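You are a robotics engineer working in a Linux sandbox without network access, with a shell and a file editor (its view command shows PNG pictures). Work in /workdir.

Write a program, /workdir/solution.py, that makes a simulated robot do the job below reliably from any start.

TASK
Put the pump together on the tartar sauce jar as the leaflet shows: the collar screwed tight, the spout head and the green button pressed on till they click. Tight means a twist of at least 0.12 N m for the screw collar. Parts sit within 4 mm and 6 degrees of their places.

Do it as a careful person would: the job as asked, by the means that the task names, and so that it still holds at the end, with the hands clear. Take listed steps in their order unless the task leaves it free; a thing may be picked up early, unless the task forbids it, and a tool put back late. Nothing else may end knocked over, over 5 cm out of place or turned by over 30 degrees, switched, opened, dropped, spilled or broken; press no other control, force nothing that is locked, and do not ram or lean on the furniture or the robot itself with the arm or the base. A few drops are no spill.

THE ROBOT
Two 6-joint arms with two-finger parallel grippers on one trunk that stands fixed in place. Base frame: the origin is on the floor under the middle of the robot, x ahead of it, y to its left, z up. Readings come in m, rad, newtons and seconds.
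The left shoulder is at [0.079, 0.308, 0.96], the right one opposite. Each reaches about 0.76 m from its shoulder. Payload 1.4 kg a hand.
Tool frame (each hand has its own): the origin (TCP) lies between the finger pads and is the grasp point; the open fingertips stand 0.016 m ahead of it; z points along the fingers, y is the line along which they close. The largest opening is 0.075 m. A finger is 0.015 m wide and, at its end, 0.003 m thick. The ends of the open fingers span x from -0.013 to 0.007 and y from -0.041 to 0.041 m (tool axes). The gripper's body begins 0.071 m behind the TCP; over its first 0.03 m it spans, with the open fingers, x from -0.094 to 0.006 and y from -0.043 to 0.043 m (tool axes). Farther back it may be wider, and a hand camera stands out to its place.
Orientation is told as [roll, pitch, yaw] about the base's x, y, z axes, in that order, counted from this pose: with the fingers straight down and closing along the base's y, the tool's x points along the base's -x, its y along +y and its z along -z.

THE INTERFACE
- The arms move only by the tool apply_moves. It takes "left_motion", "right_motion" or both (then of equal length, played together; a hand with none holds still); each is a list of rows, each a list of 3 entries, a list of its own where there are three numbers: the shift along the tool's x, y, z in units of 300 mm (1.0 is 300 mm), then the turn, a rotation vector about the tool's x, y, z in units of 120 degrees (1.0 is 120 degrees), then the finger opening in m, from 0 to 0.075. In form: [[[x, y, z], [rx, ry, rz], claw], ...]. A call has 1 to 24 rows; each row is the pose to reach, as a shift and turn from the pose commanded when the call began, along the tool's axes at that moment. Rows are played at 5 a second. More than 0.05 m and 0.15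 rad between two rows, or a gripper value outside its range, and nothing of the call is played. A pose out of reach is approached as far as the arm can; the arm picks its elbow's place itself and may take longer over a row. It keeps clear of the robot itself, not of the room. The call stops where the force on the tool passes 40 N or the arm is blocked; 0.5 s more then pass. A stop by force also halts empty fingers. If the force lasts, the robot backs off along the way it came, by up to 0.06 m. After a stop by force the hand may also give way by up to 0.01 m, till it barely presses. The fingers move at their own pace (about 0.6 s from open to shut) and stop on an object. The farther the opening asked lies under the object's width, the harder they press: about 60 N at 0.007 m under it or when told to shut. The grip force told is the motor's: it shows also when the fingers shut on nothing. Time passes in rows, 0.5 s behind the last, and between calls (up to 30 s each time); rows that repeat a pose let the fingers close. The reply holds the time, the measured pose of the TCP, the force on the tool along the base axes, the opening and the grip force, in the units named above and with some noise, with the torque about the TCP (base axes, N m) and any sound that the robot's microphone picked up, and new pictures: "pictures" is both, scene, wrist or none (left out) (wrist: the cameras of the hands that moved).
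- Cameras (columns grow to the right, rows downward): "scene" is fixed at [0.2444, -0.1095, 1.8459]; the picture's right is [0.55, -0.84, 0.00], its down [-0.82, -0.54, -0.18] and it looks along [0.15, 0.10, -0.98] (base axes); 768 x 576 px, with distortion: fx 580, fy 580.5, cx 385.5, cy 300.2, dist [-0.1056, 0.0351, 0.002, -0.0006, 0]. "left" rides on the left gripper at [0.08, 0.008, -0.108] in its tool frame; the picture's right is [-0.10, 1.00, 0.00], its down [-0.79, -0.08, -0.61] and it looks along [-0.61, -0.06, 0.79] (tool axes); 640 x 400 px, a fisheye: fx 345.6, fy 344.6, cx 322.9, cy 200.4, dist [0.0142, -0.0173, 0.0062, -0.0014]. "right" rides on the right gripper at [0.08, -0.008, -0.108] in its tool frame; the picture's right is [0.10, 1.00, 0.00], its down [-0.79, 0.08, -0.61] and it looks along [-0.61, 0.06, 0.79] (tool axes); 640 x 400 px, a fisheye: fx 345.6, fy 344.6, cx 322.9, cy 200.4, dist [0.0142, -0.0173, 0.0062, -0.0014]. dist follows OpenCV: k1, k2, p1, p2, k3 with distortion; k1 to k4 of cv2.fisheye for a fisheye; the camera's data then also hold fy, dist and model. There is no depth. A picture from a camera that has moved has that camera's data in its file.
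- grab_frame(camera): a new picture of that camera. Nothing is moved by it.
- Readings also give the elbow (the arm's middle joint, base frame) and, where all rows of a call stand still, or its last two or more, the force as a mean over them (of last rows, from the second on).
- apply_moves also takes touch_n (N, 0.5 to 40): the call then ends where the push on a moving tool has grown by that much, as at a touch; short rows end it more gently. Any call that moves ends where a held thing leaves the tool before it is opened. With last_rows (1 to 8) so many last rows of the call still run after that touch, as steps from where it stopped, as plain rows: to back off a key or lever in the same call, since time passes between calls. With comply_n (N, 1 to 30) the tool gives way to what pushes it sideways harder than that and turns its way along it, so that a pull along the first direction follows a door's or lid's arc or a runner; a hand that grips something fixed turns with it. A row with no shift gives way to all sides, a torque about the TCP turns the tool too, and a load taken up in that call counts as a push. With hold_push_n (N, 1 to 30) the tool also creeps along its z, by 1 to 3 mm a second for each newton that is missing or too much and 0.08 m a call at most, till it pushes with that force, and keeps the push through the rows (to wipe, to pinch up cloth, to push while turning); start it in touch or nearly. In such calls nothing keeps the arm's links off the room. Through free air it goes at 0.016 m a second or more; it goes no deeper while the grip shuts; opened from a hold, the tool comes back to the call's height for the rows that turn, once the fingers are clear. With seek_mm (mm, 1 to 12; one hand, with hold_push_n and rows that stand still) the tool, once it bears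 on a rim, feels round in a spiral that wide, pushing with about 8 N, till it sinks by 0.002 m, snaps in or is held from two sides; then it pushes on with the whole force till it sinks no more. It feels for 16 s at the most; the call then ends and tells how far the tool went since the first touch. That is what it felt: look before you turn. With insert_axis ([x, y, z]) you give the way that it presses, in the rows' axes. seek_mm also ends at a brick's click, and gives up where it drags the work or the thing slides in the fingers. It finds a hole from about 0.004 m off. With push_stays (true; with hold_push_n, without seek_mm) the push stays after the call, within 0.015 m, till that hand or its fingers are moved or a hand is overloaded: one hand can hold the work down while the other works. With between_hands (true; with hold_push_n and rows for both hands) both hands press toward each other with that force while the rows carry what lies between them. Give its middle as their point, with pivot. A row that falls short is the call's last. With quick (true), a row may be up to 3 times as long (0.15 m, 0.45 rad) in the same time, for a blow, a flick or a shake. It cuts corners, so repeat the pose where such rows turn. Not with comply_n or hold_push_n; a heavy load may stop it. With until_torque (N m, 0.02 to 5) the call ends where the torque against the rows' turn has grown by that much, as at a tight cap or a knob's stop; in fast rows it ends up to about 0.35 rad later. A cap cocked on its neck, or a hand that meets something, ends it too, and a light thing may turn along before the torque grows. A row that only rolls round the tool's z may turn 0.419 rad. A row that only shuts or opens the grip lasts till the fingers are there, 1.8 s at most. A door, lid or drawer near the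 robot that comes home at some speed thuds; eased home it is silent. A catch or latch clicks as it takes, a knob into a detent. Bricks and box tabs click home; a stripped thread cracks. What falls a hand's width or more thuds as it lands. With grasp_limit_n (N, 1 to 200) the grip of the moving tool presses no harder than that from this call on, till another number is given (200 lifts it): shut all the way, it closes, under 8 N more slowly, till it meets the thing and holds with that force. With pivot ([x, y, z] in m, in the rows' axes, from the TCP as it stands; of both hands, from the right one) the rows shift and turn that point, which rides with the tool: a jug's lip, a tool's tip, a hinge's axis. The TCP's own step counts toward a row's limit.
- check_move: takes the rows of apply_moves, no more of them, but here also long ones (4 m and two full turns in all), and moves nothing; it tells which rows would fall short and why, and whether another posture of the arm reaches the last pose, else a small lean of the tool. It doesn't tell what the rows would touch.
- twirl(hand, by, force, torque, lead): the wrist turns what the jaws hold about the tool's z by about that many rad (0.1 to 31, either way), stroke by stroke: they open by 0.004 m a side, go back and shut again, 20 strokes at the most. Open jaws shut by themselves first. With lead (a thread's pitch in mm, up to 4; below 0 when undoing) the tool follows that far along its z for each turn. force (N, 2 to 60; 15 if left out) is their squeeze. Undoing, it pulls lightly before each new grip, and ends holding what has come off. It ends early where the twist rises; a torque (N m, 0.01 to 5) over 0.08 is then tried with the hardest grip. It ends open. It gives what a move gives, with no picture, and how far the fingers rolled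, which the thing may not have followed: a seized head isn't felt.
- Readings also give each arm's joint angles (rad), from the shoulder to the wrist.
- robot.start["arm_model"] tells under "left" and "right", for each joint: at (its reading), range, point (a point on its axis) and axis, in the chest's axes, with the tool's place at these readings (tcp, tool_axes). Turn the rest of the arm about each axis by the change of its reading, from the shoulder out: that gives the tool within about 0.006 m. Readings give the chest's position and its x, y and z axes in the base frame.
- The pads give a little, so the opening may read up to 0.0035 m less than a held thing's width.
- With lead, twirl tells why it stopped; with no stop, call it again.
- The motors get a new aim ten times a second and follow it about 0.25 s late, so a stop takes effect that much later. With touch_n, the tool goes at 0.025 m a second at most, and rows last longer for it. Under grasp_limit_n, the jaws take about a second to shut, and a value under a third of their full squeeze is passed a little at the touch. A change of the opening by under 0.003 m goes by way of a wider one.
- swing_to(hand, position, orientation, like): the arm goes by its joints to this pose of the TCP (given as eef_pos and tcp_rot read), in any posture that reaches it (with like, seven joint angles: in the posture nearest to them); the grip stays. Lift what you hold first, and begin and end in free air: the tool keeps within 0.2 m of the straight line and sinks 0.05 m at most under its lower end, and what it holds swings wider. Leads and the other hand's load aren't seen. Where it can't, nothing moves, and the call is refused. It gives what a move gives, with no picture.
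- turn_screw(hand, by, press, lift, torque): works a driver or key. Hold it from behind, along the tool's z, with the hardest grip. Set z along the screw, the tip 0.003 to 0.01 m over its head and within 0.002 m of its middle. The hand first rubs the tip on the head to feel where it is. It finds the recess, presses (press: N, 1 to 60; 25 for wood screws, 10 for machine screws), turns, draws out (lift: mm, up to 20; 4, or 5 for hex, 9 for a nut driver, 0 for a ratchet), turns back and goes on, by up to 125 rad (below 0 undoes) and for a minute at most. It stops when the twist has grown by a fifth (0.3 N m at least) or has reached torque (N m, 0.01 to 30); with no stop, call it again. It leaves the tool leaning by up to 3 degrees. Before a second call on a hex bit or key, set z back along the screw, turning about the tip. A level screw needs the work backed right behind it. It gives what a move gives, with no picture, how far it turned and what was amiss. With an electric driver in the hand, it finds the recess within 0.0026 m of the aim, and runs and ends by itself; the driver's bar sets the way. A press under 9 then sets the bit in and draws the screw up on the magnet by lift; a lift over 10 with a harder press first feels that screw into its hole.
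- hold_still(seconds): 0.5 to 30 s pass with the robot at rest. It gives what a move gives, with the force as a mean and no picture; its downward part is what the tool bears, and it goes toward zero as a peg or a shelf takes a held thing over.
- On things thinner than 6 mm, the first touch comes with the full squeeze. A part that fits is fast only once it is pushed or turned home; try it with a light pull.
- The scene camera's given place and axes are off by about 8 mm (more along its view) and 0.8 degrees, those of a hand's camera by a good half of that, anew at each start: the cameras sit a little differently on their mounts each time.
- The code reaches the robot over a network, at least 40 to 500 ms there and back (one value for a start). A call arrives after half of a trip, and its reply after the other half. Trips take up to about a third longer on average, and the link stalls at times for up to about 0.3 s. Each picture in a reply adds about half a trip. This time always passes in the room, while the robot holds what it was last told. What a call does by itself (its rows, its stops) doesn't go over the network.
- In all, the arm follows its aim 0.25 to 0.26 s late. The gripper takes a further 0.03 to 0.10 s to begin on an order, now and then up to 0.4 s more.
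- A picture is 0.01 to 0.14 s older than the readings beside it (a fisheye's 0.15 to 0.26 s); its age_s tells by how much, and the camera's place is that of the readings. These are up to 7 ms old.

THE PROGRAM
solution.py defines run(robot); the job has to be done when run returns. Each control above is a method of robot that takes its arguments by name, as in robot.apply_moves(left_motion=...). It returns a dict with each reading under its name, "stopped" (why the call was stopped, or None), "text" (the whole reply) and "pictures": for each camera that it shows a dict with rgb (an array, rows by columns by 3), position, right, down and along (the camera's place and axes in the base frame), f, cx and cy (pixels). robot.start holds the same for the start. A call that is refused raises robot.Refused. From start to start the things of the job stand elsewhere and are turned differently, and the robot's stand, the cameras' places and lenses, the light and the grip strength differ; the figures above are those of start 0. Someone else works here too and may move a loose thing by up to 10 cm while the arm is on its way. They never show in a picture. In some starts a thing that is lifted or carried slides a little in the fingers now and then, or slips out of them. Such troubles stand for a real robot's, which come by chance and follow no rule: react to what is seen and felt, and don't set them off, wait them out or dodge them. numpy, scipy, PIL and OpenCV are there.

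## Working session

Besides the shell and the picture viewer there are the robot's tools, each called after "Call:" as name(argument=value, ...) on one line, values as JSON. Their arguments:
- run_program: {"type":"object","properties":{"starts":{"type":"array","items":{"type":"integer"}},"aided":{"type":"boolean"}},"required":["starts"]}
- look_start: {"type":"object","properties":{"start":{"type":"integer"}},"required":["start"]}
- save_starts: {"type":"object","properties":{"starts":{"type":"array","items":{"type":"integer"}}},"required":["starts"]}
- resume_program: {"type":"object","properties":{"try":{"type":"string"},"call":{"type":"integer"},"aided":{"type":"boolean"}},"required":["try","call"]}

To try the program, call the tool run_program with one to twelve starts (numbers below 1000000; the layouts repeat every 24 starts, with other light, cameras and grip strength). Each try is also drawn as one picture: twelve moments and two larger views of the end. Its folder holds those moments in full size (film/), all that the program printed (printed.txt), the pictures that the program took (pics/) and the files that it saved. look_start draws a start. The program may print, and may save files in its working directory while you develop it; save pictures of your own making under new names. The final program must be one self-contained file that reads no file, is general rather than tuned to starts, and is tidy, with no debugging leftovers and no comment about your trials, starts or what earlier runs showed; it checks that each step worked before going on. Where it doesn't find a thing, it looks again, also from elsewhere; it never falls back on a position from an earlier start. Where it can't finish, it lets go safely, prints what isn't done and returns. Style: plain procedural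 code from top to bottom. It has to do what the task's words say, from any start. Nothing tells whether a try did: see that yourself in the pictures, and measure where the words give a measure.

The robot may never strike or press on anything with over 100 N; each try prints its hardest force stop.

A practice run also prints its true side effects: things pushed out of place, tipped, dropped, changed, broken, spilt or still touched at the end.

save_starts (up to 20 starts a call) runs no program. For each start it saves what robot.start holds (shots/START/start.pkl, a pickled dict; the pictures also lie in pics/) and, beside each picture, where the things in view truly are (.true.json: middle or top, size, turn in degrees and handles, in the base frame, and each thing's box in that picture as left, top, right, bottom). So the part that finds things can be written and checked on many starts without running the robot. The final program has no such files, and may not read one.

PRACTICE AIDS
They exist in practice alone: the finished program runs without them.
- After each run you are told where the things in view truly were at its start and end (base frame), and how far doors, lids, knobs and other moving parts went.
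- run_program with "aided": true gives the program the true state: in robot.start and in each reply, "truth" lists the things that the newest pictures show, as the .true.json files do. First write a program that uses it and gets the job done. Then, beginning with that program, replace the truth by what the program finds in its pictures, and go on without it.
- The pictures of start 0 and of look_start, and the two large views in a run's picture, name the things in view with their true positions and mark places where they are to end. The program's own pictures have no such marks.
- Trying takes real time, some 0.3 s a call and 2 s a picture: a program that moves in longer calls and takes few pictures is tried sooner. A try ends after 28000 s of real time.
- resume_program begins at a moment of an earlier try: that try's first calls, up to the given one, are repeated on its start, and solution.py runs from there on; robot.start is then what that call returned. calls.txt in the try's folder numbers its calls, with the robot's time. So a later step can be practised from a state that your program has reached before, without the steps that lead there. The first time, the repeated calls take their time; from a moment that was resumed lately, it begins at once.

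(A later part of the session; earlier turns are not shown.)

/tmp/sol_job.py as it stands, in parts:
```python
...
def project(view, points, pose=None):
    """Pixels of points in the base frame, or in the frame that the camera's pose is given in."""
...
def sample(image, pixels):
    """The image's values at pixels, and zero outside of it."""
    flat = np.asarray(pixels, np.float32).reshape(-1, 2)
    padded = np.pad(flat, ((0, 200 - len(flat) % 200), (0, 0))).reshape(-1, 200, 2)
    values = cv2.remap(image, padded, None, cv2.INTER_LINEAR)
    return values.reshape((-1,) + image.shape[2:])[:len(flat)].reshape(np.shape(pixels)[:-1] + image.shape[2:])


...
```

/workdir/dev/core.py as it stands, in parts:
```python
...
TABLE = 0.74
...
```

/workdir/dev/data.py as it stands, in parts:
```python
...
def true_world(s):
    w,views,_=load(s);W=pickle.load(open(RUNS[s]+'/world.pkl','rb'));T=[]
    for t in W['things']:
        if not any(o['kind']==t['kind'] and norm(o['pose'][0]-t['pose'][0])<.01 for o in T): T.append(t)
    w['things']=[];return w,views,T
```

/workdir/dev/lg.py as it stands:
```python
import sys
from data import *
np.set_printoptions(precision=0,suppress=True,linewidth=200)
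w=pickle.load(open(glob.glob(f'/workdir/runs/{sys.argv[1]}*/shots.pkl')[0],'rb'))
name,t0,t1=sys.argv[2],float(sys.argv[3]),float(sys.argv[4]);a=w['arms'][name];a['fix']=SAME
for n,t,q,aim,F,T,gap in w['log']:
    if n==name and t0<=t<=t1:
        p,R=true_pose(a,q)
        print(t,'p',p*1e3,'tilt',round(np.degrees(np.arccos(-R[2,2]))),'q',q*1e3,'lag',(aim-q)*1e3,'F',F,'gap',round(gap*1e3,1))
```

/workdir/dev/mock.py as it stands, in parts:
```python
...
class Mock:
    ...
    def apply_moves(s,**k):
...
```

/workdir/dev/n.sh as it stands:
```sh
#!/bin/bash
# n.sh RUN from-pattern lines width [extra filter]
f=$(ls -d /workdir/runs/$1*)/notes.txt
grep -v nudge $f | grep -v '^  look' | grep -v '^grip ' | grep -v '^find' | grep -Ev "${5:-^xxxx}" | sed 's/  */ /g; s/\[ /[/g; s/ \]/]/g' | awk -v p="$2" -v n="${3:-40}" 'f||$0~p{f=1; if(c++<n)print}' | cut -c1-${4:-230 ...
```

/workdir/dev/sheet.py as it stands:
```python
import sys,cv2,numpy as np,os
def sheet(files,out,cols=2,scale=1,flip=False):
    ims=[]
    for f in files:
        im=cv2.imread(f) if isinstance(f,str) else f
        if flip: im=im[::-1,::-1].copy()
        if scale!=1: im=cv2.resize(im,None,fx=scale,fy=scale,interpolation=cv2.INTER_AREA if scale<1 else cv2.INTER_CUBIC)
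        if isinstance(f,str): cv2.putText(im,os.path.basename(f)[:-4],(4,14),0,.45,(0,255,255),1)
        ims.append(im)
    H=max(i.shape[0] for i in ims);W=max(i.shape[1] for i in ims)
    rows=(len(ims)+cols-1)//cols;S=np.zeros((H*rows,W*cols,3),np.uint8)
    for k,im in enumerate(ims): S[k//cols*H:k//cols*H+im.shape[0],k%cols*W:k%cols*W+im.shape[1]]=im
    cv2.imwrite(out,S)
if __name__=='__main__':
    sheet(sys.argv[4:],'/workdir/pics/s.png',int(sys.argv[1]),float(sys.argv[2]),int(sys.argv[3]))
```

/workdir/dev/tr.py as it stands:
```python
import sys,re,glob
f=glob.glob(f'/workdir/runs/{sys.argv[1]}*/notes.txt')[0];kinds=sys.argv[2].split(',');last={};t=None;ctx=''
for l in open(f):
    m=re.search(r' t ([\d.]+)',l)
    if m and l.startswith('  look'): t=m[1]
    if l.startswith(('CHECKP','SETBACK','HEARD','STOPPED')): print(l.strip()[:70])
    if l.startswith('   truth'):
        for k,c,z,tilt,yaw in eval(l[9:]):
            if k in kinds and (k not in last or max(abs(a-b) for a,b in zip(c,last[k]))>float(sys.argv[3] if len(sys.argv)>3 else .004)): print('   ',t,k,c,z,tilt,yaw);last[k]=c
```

Call:
resume_program(try="022_start53", call=41, aided=true)

```text
start 53: the program ran to its end; ended at 182 s after 36 calls; force stops 0; side effects: none; picture: runs/026_start53/film.png
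truly, at the start (base frame, m): steel sauce jar middle [0.442, 0.081, 0.802], turned -79.0 degrees; square jar lid middle [0.565, 0.32, 0.765], turned -87.0 degrees; pump barrel middle [0.347, 0.409, 0.807], turned -162.0 degrees; valve ball middle [0.51, 0.434, 0.755], turned 131.0 degrees; pump spring middle [0.619, 0.13, 0.775], turned -9.0 degrees; pump plunger middle [0.575, -0.06, 0.801], turned -90.0 degrees; portion ring middle [0.634, -0.024, 0.752], turned -34.0 degrees; portion ring middle [0.335, 0.052, 0.745], turned -71.0 degrees; screw collar middle [0.644, -0.088, 0.761], turned 75.0 degrees; spout head middle [0.49, -0.141, 0.766], turned -90.0 degrees; push button middle [0.441, -0.242, 0.754], turned -145.0 degrees; grey spout board middle [0.495, -0.125, 0.75], turned -90.0 degrees; grey pump board middle [0.545, 0.359, 0.755], turned -97.0 degrees
truly, at the end (base frame, m): steel sauce jar middle [0.442, 0.081, 0.802], turned -79.0 degrees; square jar lid middle [0.443, 0.08, 0.879], turned -80.0 degrees; pump barrel middle [0.346, 0.409, 0.807], turned -147.0 degrees; valve ball middle [0.51, 0.434, 0.755], turned 131.0 degrees; pump spring middle [0.619, 0.13, 0.775], turned -9.0 degrees; pump plunger middle [0.575, -0.06, 0.801], turned -90.0 degrees; portion ring middle [0.634, -0.024, 0.752], turned -34.0 degrees; portion ring middle [0.335, 0.052, 0.745], turned -71.0 degrees; screw collar middle [0.644, -0.088, 0.761], turned 75.0 degrees; spout head middle [0.49, -0.141, 0.766], turned -90.0 degrees; grey spout board middle [0.495, -0.125, 0.75], turned -90.0 degrees; grey pump board middle [0.545, 0.359, 0.755], turned -97.0 degrees; sauce pump leaflet middle [0.836, 0.137, 0.873], turned -91.0 degrees
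0 30 p [-2.6 -1.9  2.7] 0.0304 [([0.346, 0.409, 0.807], 1)] []
0 30 p [-2.1 -2.1  4. ] 0.0304 [([0.346, 0.409, 0.807], 1)] []
0 30 p [-1.9 -2.1  5.2] 0.03 [([0.346, 0.408, 0.807], 1)] []
0 30 p [-1.4 -2.1  6.7] 0.0303 [([0.346, 0.408, 0.807], 0)] []
0 30 p [-1.5 -2.2  7.8] 0.0291 [([0.346, 0.409, 0.807], 0)] []
0 30 p [ -0.9  -3.1 -21.8] 0.0403 [([0.347, 0.409, 0.807], 0)] []
0 30 p [  1.4  -2.5 -21.2] 0.0401 [([0.347, 0.408, 0.807], 1)] []
0 30 p [  1.5  -2.2 -21.4] 0.04 [([0.347, 0.408, 0.807], 1)] []
0 30 p [ -3.6  -2.9 -17.8] 0.0402 [([0.346, 0.409, 0.807], 0)] []
0 30 p [ -2.3  -2.7 -15.6] 0.04 [([0.347, 0.409, 0.807], 0)] []
0 30 p [ -2.7  -3.6 -13.8] 0.04 [([0.346, 0.409, 0.807], 0)] []
0 30 p [ -1.5  -2.7 -12.1] 0.0403 [([0.347, 0.408, 0.807], 0)] []
```

```bash
cd /workdir && cat > solution.py <<'E'
def tr(r, name):
    return [(t["centre"], t["foot_top_z"], t["tilt"]) for t in r.get("truth", []) if name in t["name"]]
def run(robot):
    s = robot.start
    hand, name = "right", "button"
    r = robot.grab_frame(camera=hand); print("first", tr(r, name), s[hand + "_gripper_width"], s["right_force"])
    for op in [.053]:
        r = robot.apply_moves(**{hand + "_motion": [[[0, 0, 0], [0, 0, 0], op]] * 2}, pictures="both")
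        print(op, r["t"], r[hand + "_gripper_width"], tr(r, name), [l for l in r["text"].split("\n") if "heard" in l])
E
```

```text
(no output)
```

Call:
resume_program(try="022_start51", call=38, aided=true)

```text
start 51: the program ran to its end; ended at 120 s after 2 calls; force stops 0; side effects: pump button on the floor; picture: runs/027_start51/film.png
truly, at the start (base frame, m): steel sauce jar middle [0.626, 0.049, 0.802], turned 85.0 degrees; square jar lid middle [0.643, 0.205, 0.765], turned 72.0 degrees; pump barrel middle [0.425, 0.385, 0.815], turned -13.0 degrees; valve ball middle [0.43, 0.244, 0.755], turned 95.0 degrees; pump spring middle [0.553, 0.332, 0.783], turned 176.0 degrees; pump plunger middle [0.625, -0.11, 0.801], turned -90.0 degrees; portion ring middle [0.412, 0.111, 0.745], turned -172.0 degrees; portion ring middle [0.707, -0.154, 0.745], turned -5.0 degrees; screw collar middle [0.584, -0.308, 0.76], turned -134.0 degrees; spout head middle [0.54, -0.191, 0.766], turned -90.0 degrees; push button middle [0.433, 0.029, 0.748], turned -136.0 degrees; grey pump board middle [0.545, 0.285, 0.755], turned -90.0 degrees; grey spout board middle [0.545, -0.175, 0.75], turned -90.0 degrees
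truly, at the end (base frame, m): steel sauce jar middle [0.626, 0.049, 0.802], turned 85.0 degrees; square jar lid middle [0.643, 0.205, 0.765], turned 72.0 degrees; pump barrel middle [0.425, 0.385, 0.815], turned -13.0 degrees; valve ball middle [0.43, 0.244, 0.755], turned 95.0 degrees; pump spring middle [0.553, 0.332, 0.783], turned 176.0 degrees; pump plunger middle [0.625, -0.11, 0.801], turned -90.0 degrees; portion ring middle [0.355, 0.195, 0.745], turned -161.0 degrees; portion ring middle [0.707, -0.154, 0.745], turned -5.0 degrees; screw collar middle [0.584, -0.308, 0.76], turned -134.0 degrees; spout head middle [0.54, -0.191, 0.766], turned -90.0 degrees; push button middle [0.332, -0.067, 0.008], turned -137.0 degrees; grey pump board middle [0.545, 0.285, 0.755], turned -90.0 degrees; grey spout board middle [0.545, -0.175, 0.75], turned -90.0 degrees
first [([0.34, -0.069, 0.748], [0.739, 0.756], 1)] 0.0368 [-0.5, -0.8, 6.4]
0.053 120.1 0.0532 [([0.336, -0.068, 0.012], [-0.001, 0.024], 10)] ['heard: thud, thud']
```

```bash
cd /workdir && f=$(ls runs/027*/pics/*right.png | head -1) && python3 -c "
import cv2
im=cv2.imread('$f');cv2.imwrite('pics/s.png',cv2.resize(im[40:300,150:500],None,fx=3,fy=3,interpolation=cv2.INTER_CUBIC))"; dev/n.sh 022_start54 'lid_taken' 64 170 "settled|truth|^measure"; python3 dev/tr.py 022_start54 lid,jar,barrel
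```

```text
CHECKPOINT lid_taken call 93 t 233.6 cpu 79.6708
travel right 0 spare 0.01 ends [35. 35.] rows 16
travel left 3 spare 0.002 ends [15.35 21.93] rows 29
watch right 0.4 0.2 0.28 2.835
travel right 0 spare 0.0034 ends [35. 35.] rows 14
line up lid 0 [4.76 -7.51 -2.81 -63.13 -12.05 -12.02] height 8.3657
line up lid 1 [1. 0.81 0.62 -34.42 -5.14 -1.37] height 2.9195
line up lid 2 [-1.07 -0.23 0.5 -39.02 7.01 -11.04] height 3.0399
line up lid 3 [-0.37 0.14 0.58 -35.85 4.18 -9.64] height 2.9578
dipped lid [-2.78 -0.58 -3.99 38.78 7.25 5.8] F [0.4 1.3 -1.4]
touched lid [-2.02 -0.5 1.75 37.92 6.65 4.83] F [-1. 1.4 0.5]
SEAT lid 0.4516 [-0.87 -0.2 1.22 -0.03 2.35 1.7] height 119.2245
CHECKPOINT setting_the_lid_in call 122 t 283.2 cpu 85.0001
FETCH barrel 0.4018 right shift inf
travel left 0 spare 0.01 ends [35. 35.] rows 28
travel right 0 spare 0.01 ends [35. 35.] rows 17
sight barrel right score 0.4111 111 moved [0.21 -2.34 0.01 1.03 1.5 -0.] view [-0.05 0.39 -0.46 -0.29 -0.82 -0.15] []
reached barrel [0.19 -1.11 0.89 -1.15 -11.16 11.47] F [1.5 2.1 -0.9]
gripped barrel 0.03 [0.32 -0.47 1. 0.47 -14.58 12.36] F [3.3 2.3 -0.2]
CHECKPOINT barrel_taken call 134 t 311.7 cpu 87.1332
travel right 6 spare 0.002 ends [35. 26.95] rows 24
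watch left -1.2 0.2 0.28 2.6544
travel left 0 spare 0.01 ends [35. 35.] rows 19
line up barrel 0 [-6.36 -3.44 -24.15 -20.55 15.12 0.28] height 29.7421
line up barrel 1 [0.64 -0.45 -2.12 -14.12 0.16 0.] height 7.7074
dipped barrel [10.76 3.4 -1.35 7.61 -26.17 -4.23] F [-2.6 -2.6 3.7]
line up barrel 0 [3.99 1.74 1.4 25.57 -93.31 1.43] height 2.1907
line up barrel 1 [-1.33 0.23 0.09 22.01 -71.74 0.77] height 4.3142
line up barrel 2 [-0.14 -0.28 0.11 31.93 -78. 1.01] height 5.2367
line up barrel 3 [-0.09 -0.49 0.05 32.58 -78.58 1.02] height 5.569
line up barrel 4 [-0.17 -0.71 0.09 32.67 -79.78 1.05] height 5.5328
line up barrel 5 [-0.52 0.13 -0.23 37.51 -76.77 1.13] height 5.8541
line up barrel 6 [-0.58 -0.02 -0.34 37.66 -77.25 1.14] height 5.9554
dipped barrel [-1.32 -0.98 -11.74 -55.82 100.71 3.34] F [-2.4 -0.6 -0.2]
 lowered barrel 102.4783 [-1.6 -1.8 3.38 2.68 -0.44 -9.95] F [3.5 1.8 3.7] [5.33 -14.29 17.45 -21.35 9.36 7.34]
 lowered barrel 97.8599 [5.99 1.48 -0.3 3.56 -13.47 -8.39] F [1.8 1. 1.2] [3.93 9.43 16.61 0.02 -12.57 -15.46]
 lowered barrel 81.5611 [4.57 0.76 -0.87 1.88 -7.57 -0.97] F [3. 2.1 1.3] [-3.31 -23.74 18.43 -3.76 -10.09 -8.28]
 lowered barrel 55.692 [2.07 0.81 1.62 1.44 -9.61 4.37] F [1. -0.9 1.8] [1.97 15.82 14.49 -2.58 7.9 13.02]
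 lowered barrel 32.3112 [0.02 -0.31 0.43 -1.7 0.76 3.57] F [0.1 0.1 1.4] [-2.27 12.17 19.07 -9.85 -7.9 13.86]
touched barrel [-1.35 -0.86 1.81 -8. 9.14 3.05] F [-0.7 -0.2 3.2]
SEAT barrel 0.2583 [0.87 0.04 0.94 -2.68 -1.08 0.] height 35.4423
watch right -1.2 1.57 0.18 2.5011
travel right 0 spare 0.0042 ends [35. 35.] rows 17
PEEK 41
CHECKPOINT setting_the_barrel_in call 173 t 388.1 cpu 100.9925
FETCH ball inf left shift 1.4877
travel left 0 spare 0.01 ends [35. 35.] rows 10
sight ball left score 0.3242 20 moved [-1.86 1.71 0. -0.05 -0.03 0.] view [-0.26 0.49 0.08 2.91 -0.42 -0.28] [('pump board', 0.43, 17), ('lid', 0.08, 19), ('plunger', 0.3
reached ball [-0.89 0.47 -0.25 10.79 0.97 -1.85] F [-2.4 0.7 3.4]
gripped ball 0.0123 [-1.53 -0.21 -0.54 8.18 3.76 -1.6] F [-3.4 2. 2.3]
travel left 8 spare 0.0043 ends [35. 29.28] rows 15
sight ball left score 0.2067 20 moved [0. 0. 0. 0. 0. 0.] view [-1.75 4.23 -0.33 16.14 -6.16 6.64] [('pump board', 0.1, 31), ('lid', 0.12, 31), ('spring', 0.39, 41), ('ja
set down ball [-1.01 -0.56 1.84 -5.26 -5.04 -5.98] [-0.5 1.1 6.1]
FETCH ball 0.8753 right shift inf
travel left 2 spare 0.0062 ends [30.86 35.] rows 23
travel right 18 spare 0.0002 ends [35. 3.13] rows 30
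sight ball right score 0.1995 20 moved [2.21 2.58 0. 0. -0.02 -0.] view [2.34 1.22 1.33 -1.72 4.16 2.01] [('pump board', 0.34, 56), ('lid', 0.4, 45), ('button', 0.08, 12)
reached ball [-0.27 0.65 1.59 6.16 -1.61 -15.5] F [0.2 -0.8 5.6]
gripped ball 0.0123 [-0.52 1.27 1.59 6.22 -1.65 -17.37] F [1.1 -0.3 6.1]
CHECKPOINT ball_taken call 198 t 448.7 cpu 107.6984
travel right 4 spare 0.0006 ends [14.9 24.5] rows 15
watch left -1.4 0.2 0.28 2.9183
travel left 0 spare 0.01 ends [35. 35.] rows 19
line up ball 0 [1.79 -1.61 -16.51 4.49 -3.47 0.02] height 22.0479
CHECKPOINT looking_the_table_over call 12 t 36.2 cpu 59.2424
CHECKPOINT finding_all_parts call 12 t 36.2 cpu 59.2432
    71.2 barrel [0.402, -0.033, 0.807] [0.74, 0.874] 0 -71.0
    85.1 barrel [0.314, 0.03, 0.841] [0.774, 0.909] 1 -66.0
    152.7 jar [0.669, -0.077, 0.802] [0.74, 0.865] 0 158.0
SETBACK the jar isn't where it was
    215.6 jar [0.414, -0.091, 0.802] [0.74, 0.865] 0 156.0
CHECKPOINT drawing_the_jar_near call 86 t 215.6 cpu 78.0674
    223.4 lid [0.49, 0.254, 0.765] [0.739, 0.792] 7 116.0
CHECKPOINT lid_taken call 93 t 233.6 cpu 79.6708
    250.6 lid [0.411, -0.085, 0.89] [0.868, 0.912] 3 -24.0
    250.6 barrel [0.311, 0.033, 0.807] [0.74, 0.874] 0 -66.0
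    260.6 lid [0.414, -0.093, 0.885] [0.865, 0.904] 2 -25.0
    283.2 lid [0.413, -0.092, 0.875] [0.858, 0.893] 0 -24.0
CHECKPOINT setting_the_lid_in call 122 t 283.2 cpu 85.0001
CHECKPOINT barrel_taken call 134 t 311.7 cpu 87.1332
    324.5 barrel [0.417, -0.089, 0.985] [0.917, 1.053] 2 -167.0
    329.5 barrel [0.411, -0.092, 0.963] [0.896, 1.031] 1 -169.0
    335.6 barrel [0.414, -0.092, 0.958] [0.889, 1.027] 5 -168.0
    361.0 barrel [0.417, -0.089, 0.962] [0.893, 1.03] 4 -164.0
    380.7 barrel [0.412, -0.092, 0.842] [0.775, 0.909] 0 -163.0
CHECKPOINT setting_the_barrel_in call 173 t 388.1 cpu 100.9925
CHECKPOINT ball_taken call 198 t 448.7 cpu 107.6984
CHECKPOINT setting_the_ball_in call 209 t 480.8 cpu 112.5942
STOPPED stopped in row 19 (right hand): the force on the tool passed i
SETBACK the right arm was stopped: stopped in row 19 (right hand): the
CHECKPOINT spring_taken call 227 t 531.2 cpu 115.9003
    540.6 lid [0.443, -0.109, 0.882] [0.865, 0.9] 0 -37.0
    540.6 barrel [0.442, -0.109, 0.849] [0.782, 0.916] 0 -155.0
SETBACK the spring doesn't slide down
CHECKPOINT spring_taken call 266 t 619.3 cpu 122.1055
SETBACK the spring doesn't slide down
```

View /workdir/pics/s.png

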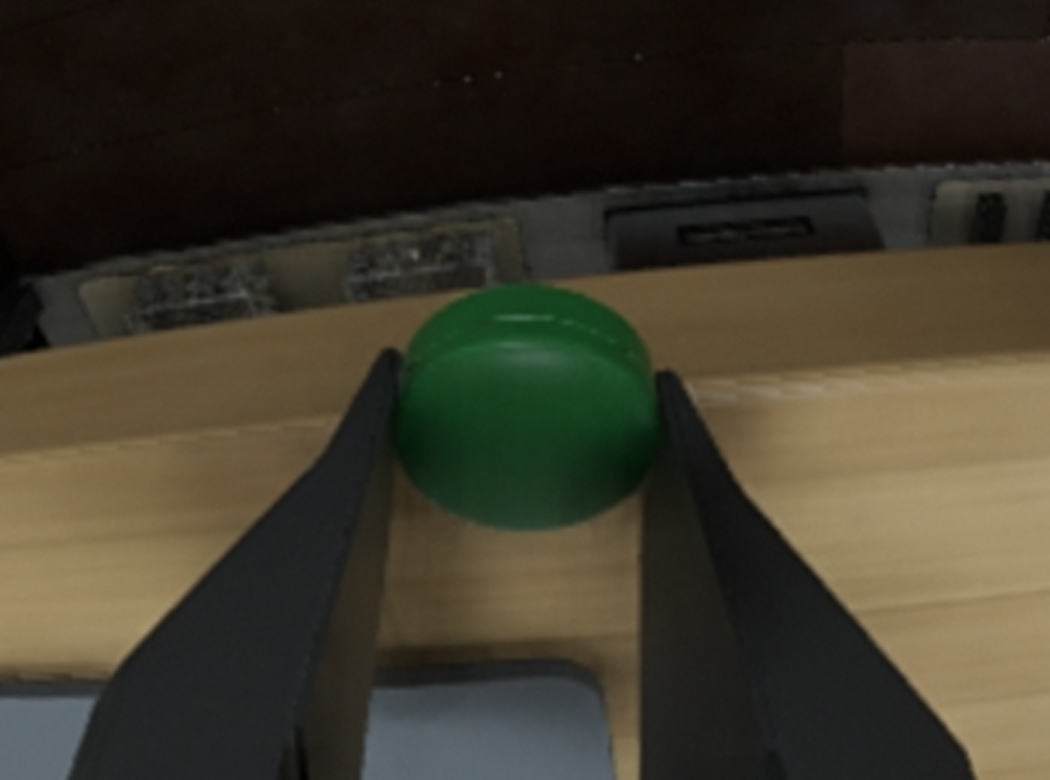

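```bash
cd /workdir/dev && cat > edge.py <<'E'
from data import *
ims=[]
for L in (0,3,7,9,13,20):
    w,views,T=true_world(L)
    xs,ys=np.arange(.1,1.0,.004),np.arange(-.8,.8,.004)
    G=np.stack(np.meshgrid(xs,ys,TABLE,indexing='ij'),-1)[:,:,0]
    acc=np.zeros(G.shape[:2]+(3,));cnt=np.zeros(G.shape[:2]+(1,))+1e-6
    for v in views:
        px=project(v,G);ok=(sample(v['free'],px)>0)&((G-v['pose'][0])@v['pose'][1][:,2]>.05)
        acc+=sample(v['rgb'],px)*ok[...,None];cnt+=ok[...,None]
    im=np.uint8(acc/cnt)[::-1,::-1,::-1].copy()
    for x in (.25,.3,.35): cv2.line(im,(0,int((1-x)/.004)),(30,int((1-x)/.004)),(0,0,255),1);cv2.line(im,(190,int((1-x)/.004)),(200,int((1-x)/.004)),(0,0,255),1)
    cv2.putText(im,str(L),(5,20),0,.6,(0,255,0),2);ims.append(im)
cv2.imwrite('/workdir/pics/e.png',np.vstack([np.hstack(ims[:3]),np.hstack(ims[3:])]))
E
timeout 300 python3 edge.py
```

```text
(no output)
```

View /workdir/pics/e.png

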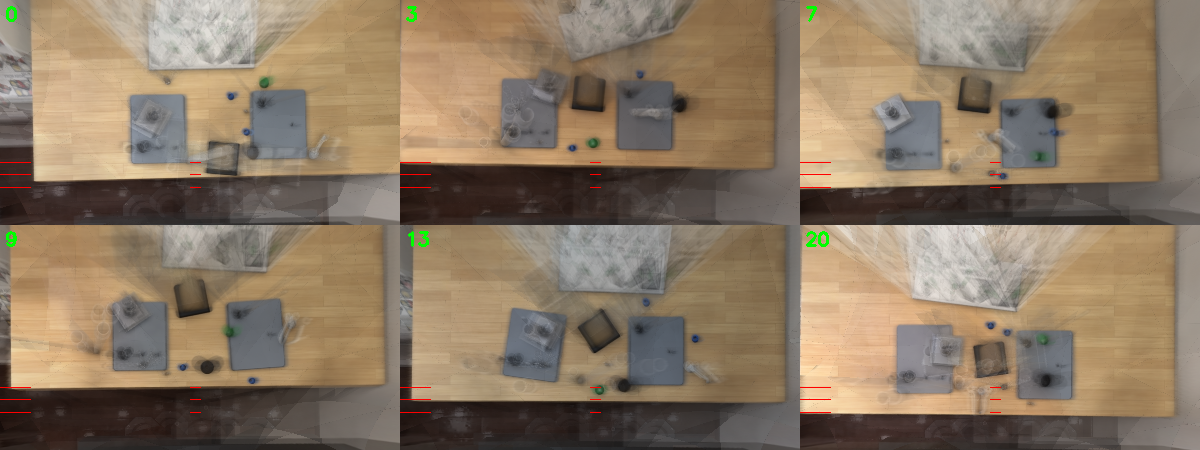

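```bash
cd /workdir && dev/n.sh 022_start54 'line up ball 0' 18 170 "settled|truth|^measure"; cd dev; timeout 100 python3 lg.py 022_start54 right 462 500 | sed 's/  */ /g; s/\.\([] ]\)/\1/g'; cd ..; echo; dev/n.sh 022_start49 'SEAT collar 0.60' 14 260 "settled|truth|^measure"; python3 dev/tr.py 022_start49 lid,jar,barrel,plunger,collar .0025 | tail -32
```

```text
line up ball 0 [1.79 -1.61 -16.51 4.49 -3.47 0.02] height 22.0479
line up ball 1 [0.14 0.16 -0.08 11.74 7.32 0.03] height 5.6081
touched ball [-1.07 -0.37 -5.38 -19.66 4.81 -2.76] F [0.3 0.6 0.3]
watch right -1.2 1.57 0.18 2.5334
travel right 0 spare 0.01 ends [35. 35.] rows 12
PEEK 49
CHECKPOINT setting_the_ball_in call 209 t 480.8 cpu 112.5942
FETCH spring 0.8894 right shift inf
travel left 0 spare 0.01 ends [35. 35.] rows 19
travel right 1 spare 0.0085 ends [35. 35.] rows 19
STOPPED stopped in row 19 (right hand): the force on the tool passed its limit at 40 N (the readings are from after the stop); the commanded pose is now the measured one
SETBACK the right arm was stopped: stopped in row 19 (right hand): the force on the tool passed its limit at 40 N (the readings are from after the stop); the commanded po
travel right 0 spare 0.01 ends [35. 35.] rows 21
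FETCH spring 0.8894 right shift inf
travel right 2 spare 0.01 ends [35. 35.] rows 28
sight spring right score 0.4802 49 moved [-0.78 -1.37 0.01 0.29 0.63 0.] view [0.12 0.22 -0.32 0.19 -0.08 0.26] []
reached spring [-1.6 -2.06 -1.83 -6.91 -0.22 1.26] F [1.5 1.4 -0.8]
gripped spring 0.022 [-1.42 -1.16 -1.38 -1.07 -2.08 1.75] F [-0.2 0. 0.1]
462.3 p [411 -99 935] tilt 9 q [ 490 541 1299 1172 1624 764] lag [ -8 -26 13 -15 -10 -11] F [3 3 1] gap 12.3
463.5 p [ 412 -100 935] tilt 9 q [ 490 541 1299 1171 1636 778] lag [ -7 -26 13 -13 12 13] F [2 1 0] gap 12.3
464.4 p [ 413 -101 935] tilt 10 q [ 489 541 1300 1171 1641 780] lag [ -7 -26 12 -13 7 11] F [ 2 0 -0] gap 12.3
467.8 p [ 412 -101 922] tilt 8 q [ 490 571 1306 1167 1642 783] lag [-8 16 7 -9 6 8] F [0 1 0] gap 12.3
473.7 p [ 412 -102 922] tilt 8 q [ 489 572 1304 1167 1642 783] lag [-7 16 8 -9 6 8] F [-2 -1 1] gap 16.4
476.3 p [ 411 -100 965] tilt 8 q [ 495 578 1122 1342 1642 776] lag [ 2 19 -17 14 6 -8] F [-5 -3 -3] gap 16.4
479.8 p [ 449 -136 973] tilt 22 q [ 158 601 1186 1370 1152 1438] lag [ 9 59 34 22 -41 15] F [ 1 -2 10] gap 16.5
480.8 p [ 449 -136 973] tilt 22 q [ 155 603 1188 1371 1144 1440] lag [ 11 57 32 22 -32 12] F [ 3 -2 9] gap 16.5
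487.4 p [ 447 -134 971] tilt 23 q [ 155 608 1196 1371 1124 1446] lag [ 11 52 24 21 -13 6] F [ 1 -2 7] gap 16.3
492.0 p [382 -32 934] tilt 23 q [ 792 751 986 1402 1937 735] lag [ 54 139 63 -373 -208 53] F [1 0 3] gap 16.3
493.3 p [382 -33 934] tilt 23 q [ 792 751 986 1404 1939 736] lag [-0 0 0 -2 -1 -1] F [ 0 -0 1] gap 16.3
499.3 p [382 -33 934] tilt 23 q [ 792 749 988 1402 1939 737] lag [ 0 2 -2 0 -2 -2] F [ 0 -1 0] gap 16.2

SEAT collar 0.6046 [-0.06 0.24 2.6 61.19 7.94 -0.24] height 145.1988
CHECKPOINT screwing_the_collar_tight call 275 t 657.2 cpu 116.3829
travel right 7 spare 0.0 ends [25.49 35.] rows 24
FETCH ring 2.4427 left shift inf
travel left 7 spare 0.002 ends [35. 17.77] rows 18
SHORT left hand out of reach, approached as far as the arm can: row 14 (row 14: the arm would meet the robot's body; short by 0.003 m
SETBACK the left arm had to keep clear of the robot
FETCH ring 2.4293 left shift inf
travel left 0 spare 0.002 ends [35. 18.3] rows 4
SHORT left hand out of reach, approached as far as the arm can: row 3 (row 3: the arm would meet the robot's body; short by 0.016 m
SETBACK the left arm had to keep clear of the robot
FETCH ring 2.4293 left shift inf
travel left 0 spare 0.002 ends [35. 17.95] rows 3
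sight ring left score 0.5213 41 moved [-0.86 -1.4 -0.03 0.18 0.14 0.] view [-0.24 -0.05 -2.46 4.03 -4.37 3.31] [('pump board', 0.4, 72), ('spout board', 0.39, 78), ('ring', 0.48, 42), ('jar', 0.31, 81)]
CHECKPOINT setting_the_lid_in call 89 t 217.6 cpu 74.6569
CHECKPOINT barrel_taken call 98 t 240.6 cpu 76.4857
    252.5 barrel [0.435, -0.035, 0.976] [0.908, 1.045] 3 20.0
    258.7 barrel [0.428, -0.037, 0.964] [0.896, 1.031] 1 19.0
    279.7 barrel [0.43, -0.039, 0.842] [0.775, 0.909] 0 19.0
CHECKPOINT setting_the_barrel_in call 120 t 286.0 cpu 82.1199
CHECKPOINT ball_taken call 127 t 302.3 cpu 83.6669
HEARD 319.1 ['heard: thud']
CHECKPOINT setting_the_ball_in call 137 t 325.9 cpu 87.199
CHECKPOINT spring_taken call 145 t 344.2 cpu 88.9431
    350.5 lid [0.433, -0.035, 0.881] [0.858, 0.905] 5 -91.0
    350.5 barrel [0.434, -0.032, 0.848] [0.779, 0.917] 5 -16.0
CHECKPOINT setting_the_spring_in call 166 t 380.7 cpu 95.9442
CHECKPOINT plunger_taken call 174 t 400.2 cpu 97.9031
    408.7 plunger [0.429, -0.039, 0.976] [0.923, 1.029] 1 -78.0
    414.9 plunger [0.431, -0.037, 0.969] [0.916, 1.022] 1 -78.0
    428.0 plunger [0.43, -0.039, 0.923] [0.869, 0.977] 5 -78.0
CHECKPOINT setting_the_plunger_in call 188 t 428.0 cpu 103.7042
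    435.9 collar [0.429, -0.332, 0.763] [0.748, 0.779] 0 10.0
CHECKPOINT collar_taken call 195 t 445.5 cpu 105.759
    460.2 collar [0.428, -0.037, 1.01] [0.994, 1.025] 0 -22.0
    465.7 collar [0.428, -0.043, 0.972] [0.955, 0.989] 2 -24.0
    484.0 collar [0.431, -0.039, 0.913] [0.896, 0.931] 4 -24.0
CHECKPOINT setting_the_collar_in call 211 t 484.0 cpu 111.168
STOPPED stopped in row 13 (right hand): the torque grew by the amount 
    657.2 lid [0.43, -0.035, 0.879] [0.858, 0.901] 4 -88.0
    657.2 barrel [0.43, -0.033, 0.846] [0.777, 0.914] 4 -14.0
    657.2 collar [0.431, -0.037, 0.902] [0.885, 0.92] 4 -20.0
CHECKPOINT screwing_the_collar_tight call 275 t 657.2 cpu 116.3829
SETBACK the left arm had to keep clear of the robot
SETBACK the left arm had to keep clear of the robot
SETBACK the left arm had to keep clear of the robot
```

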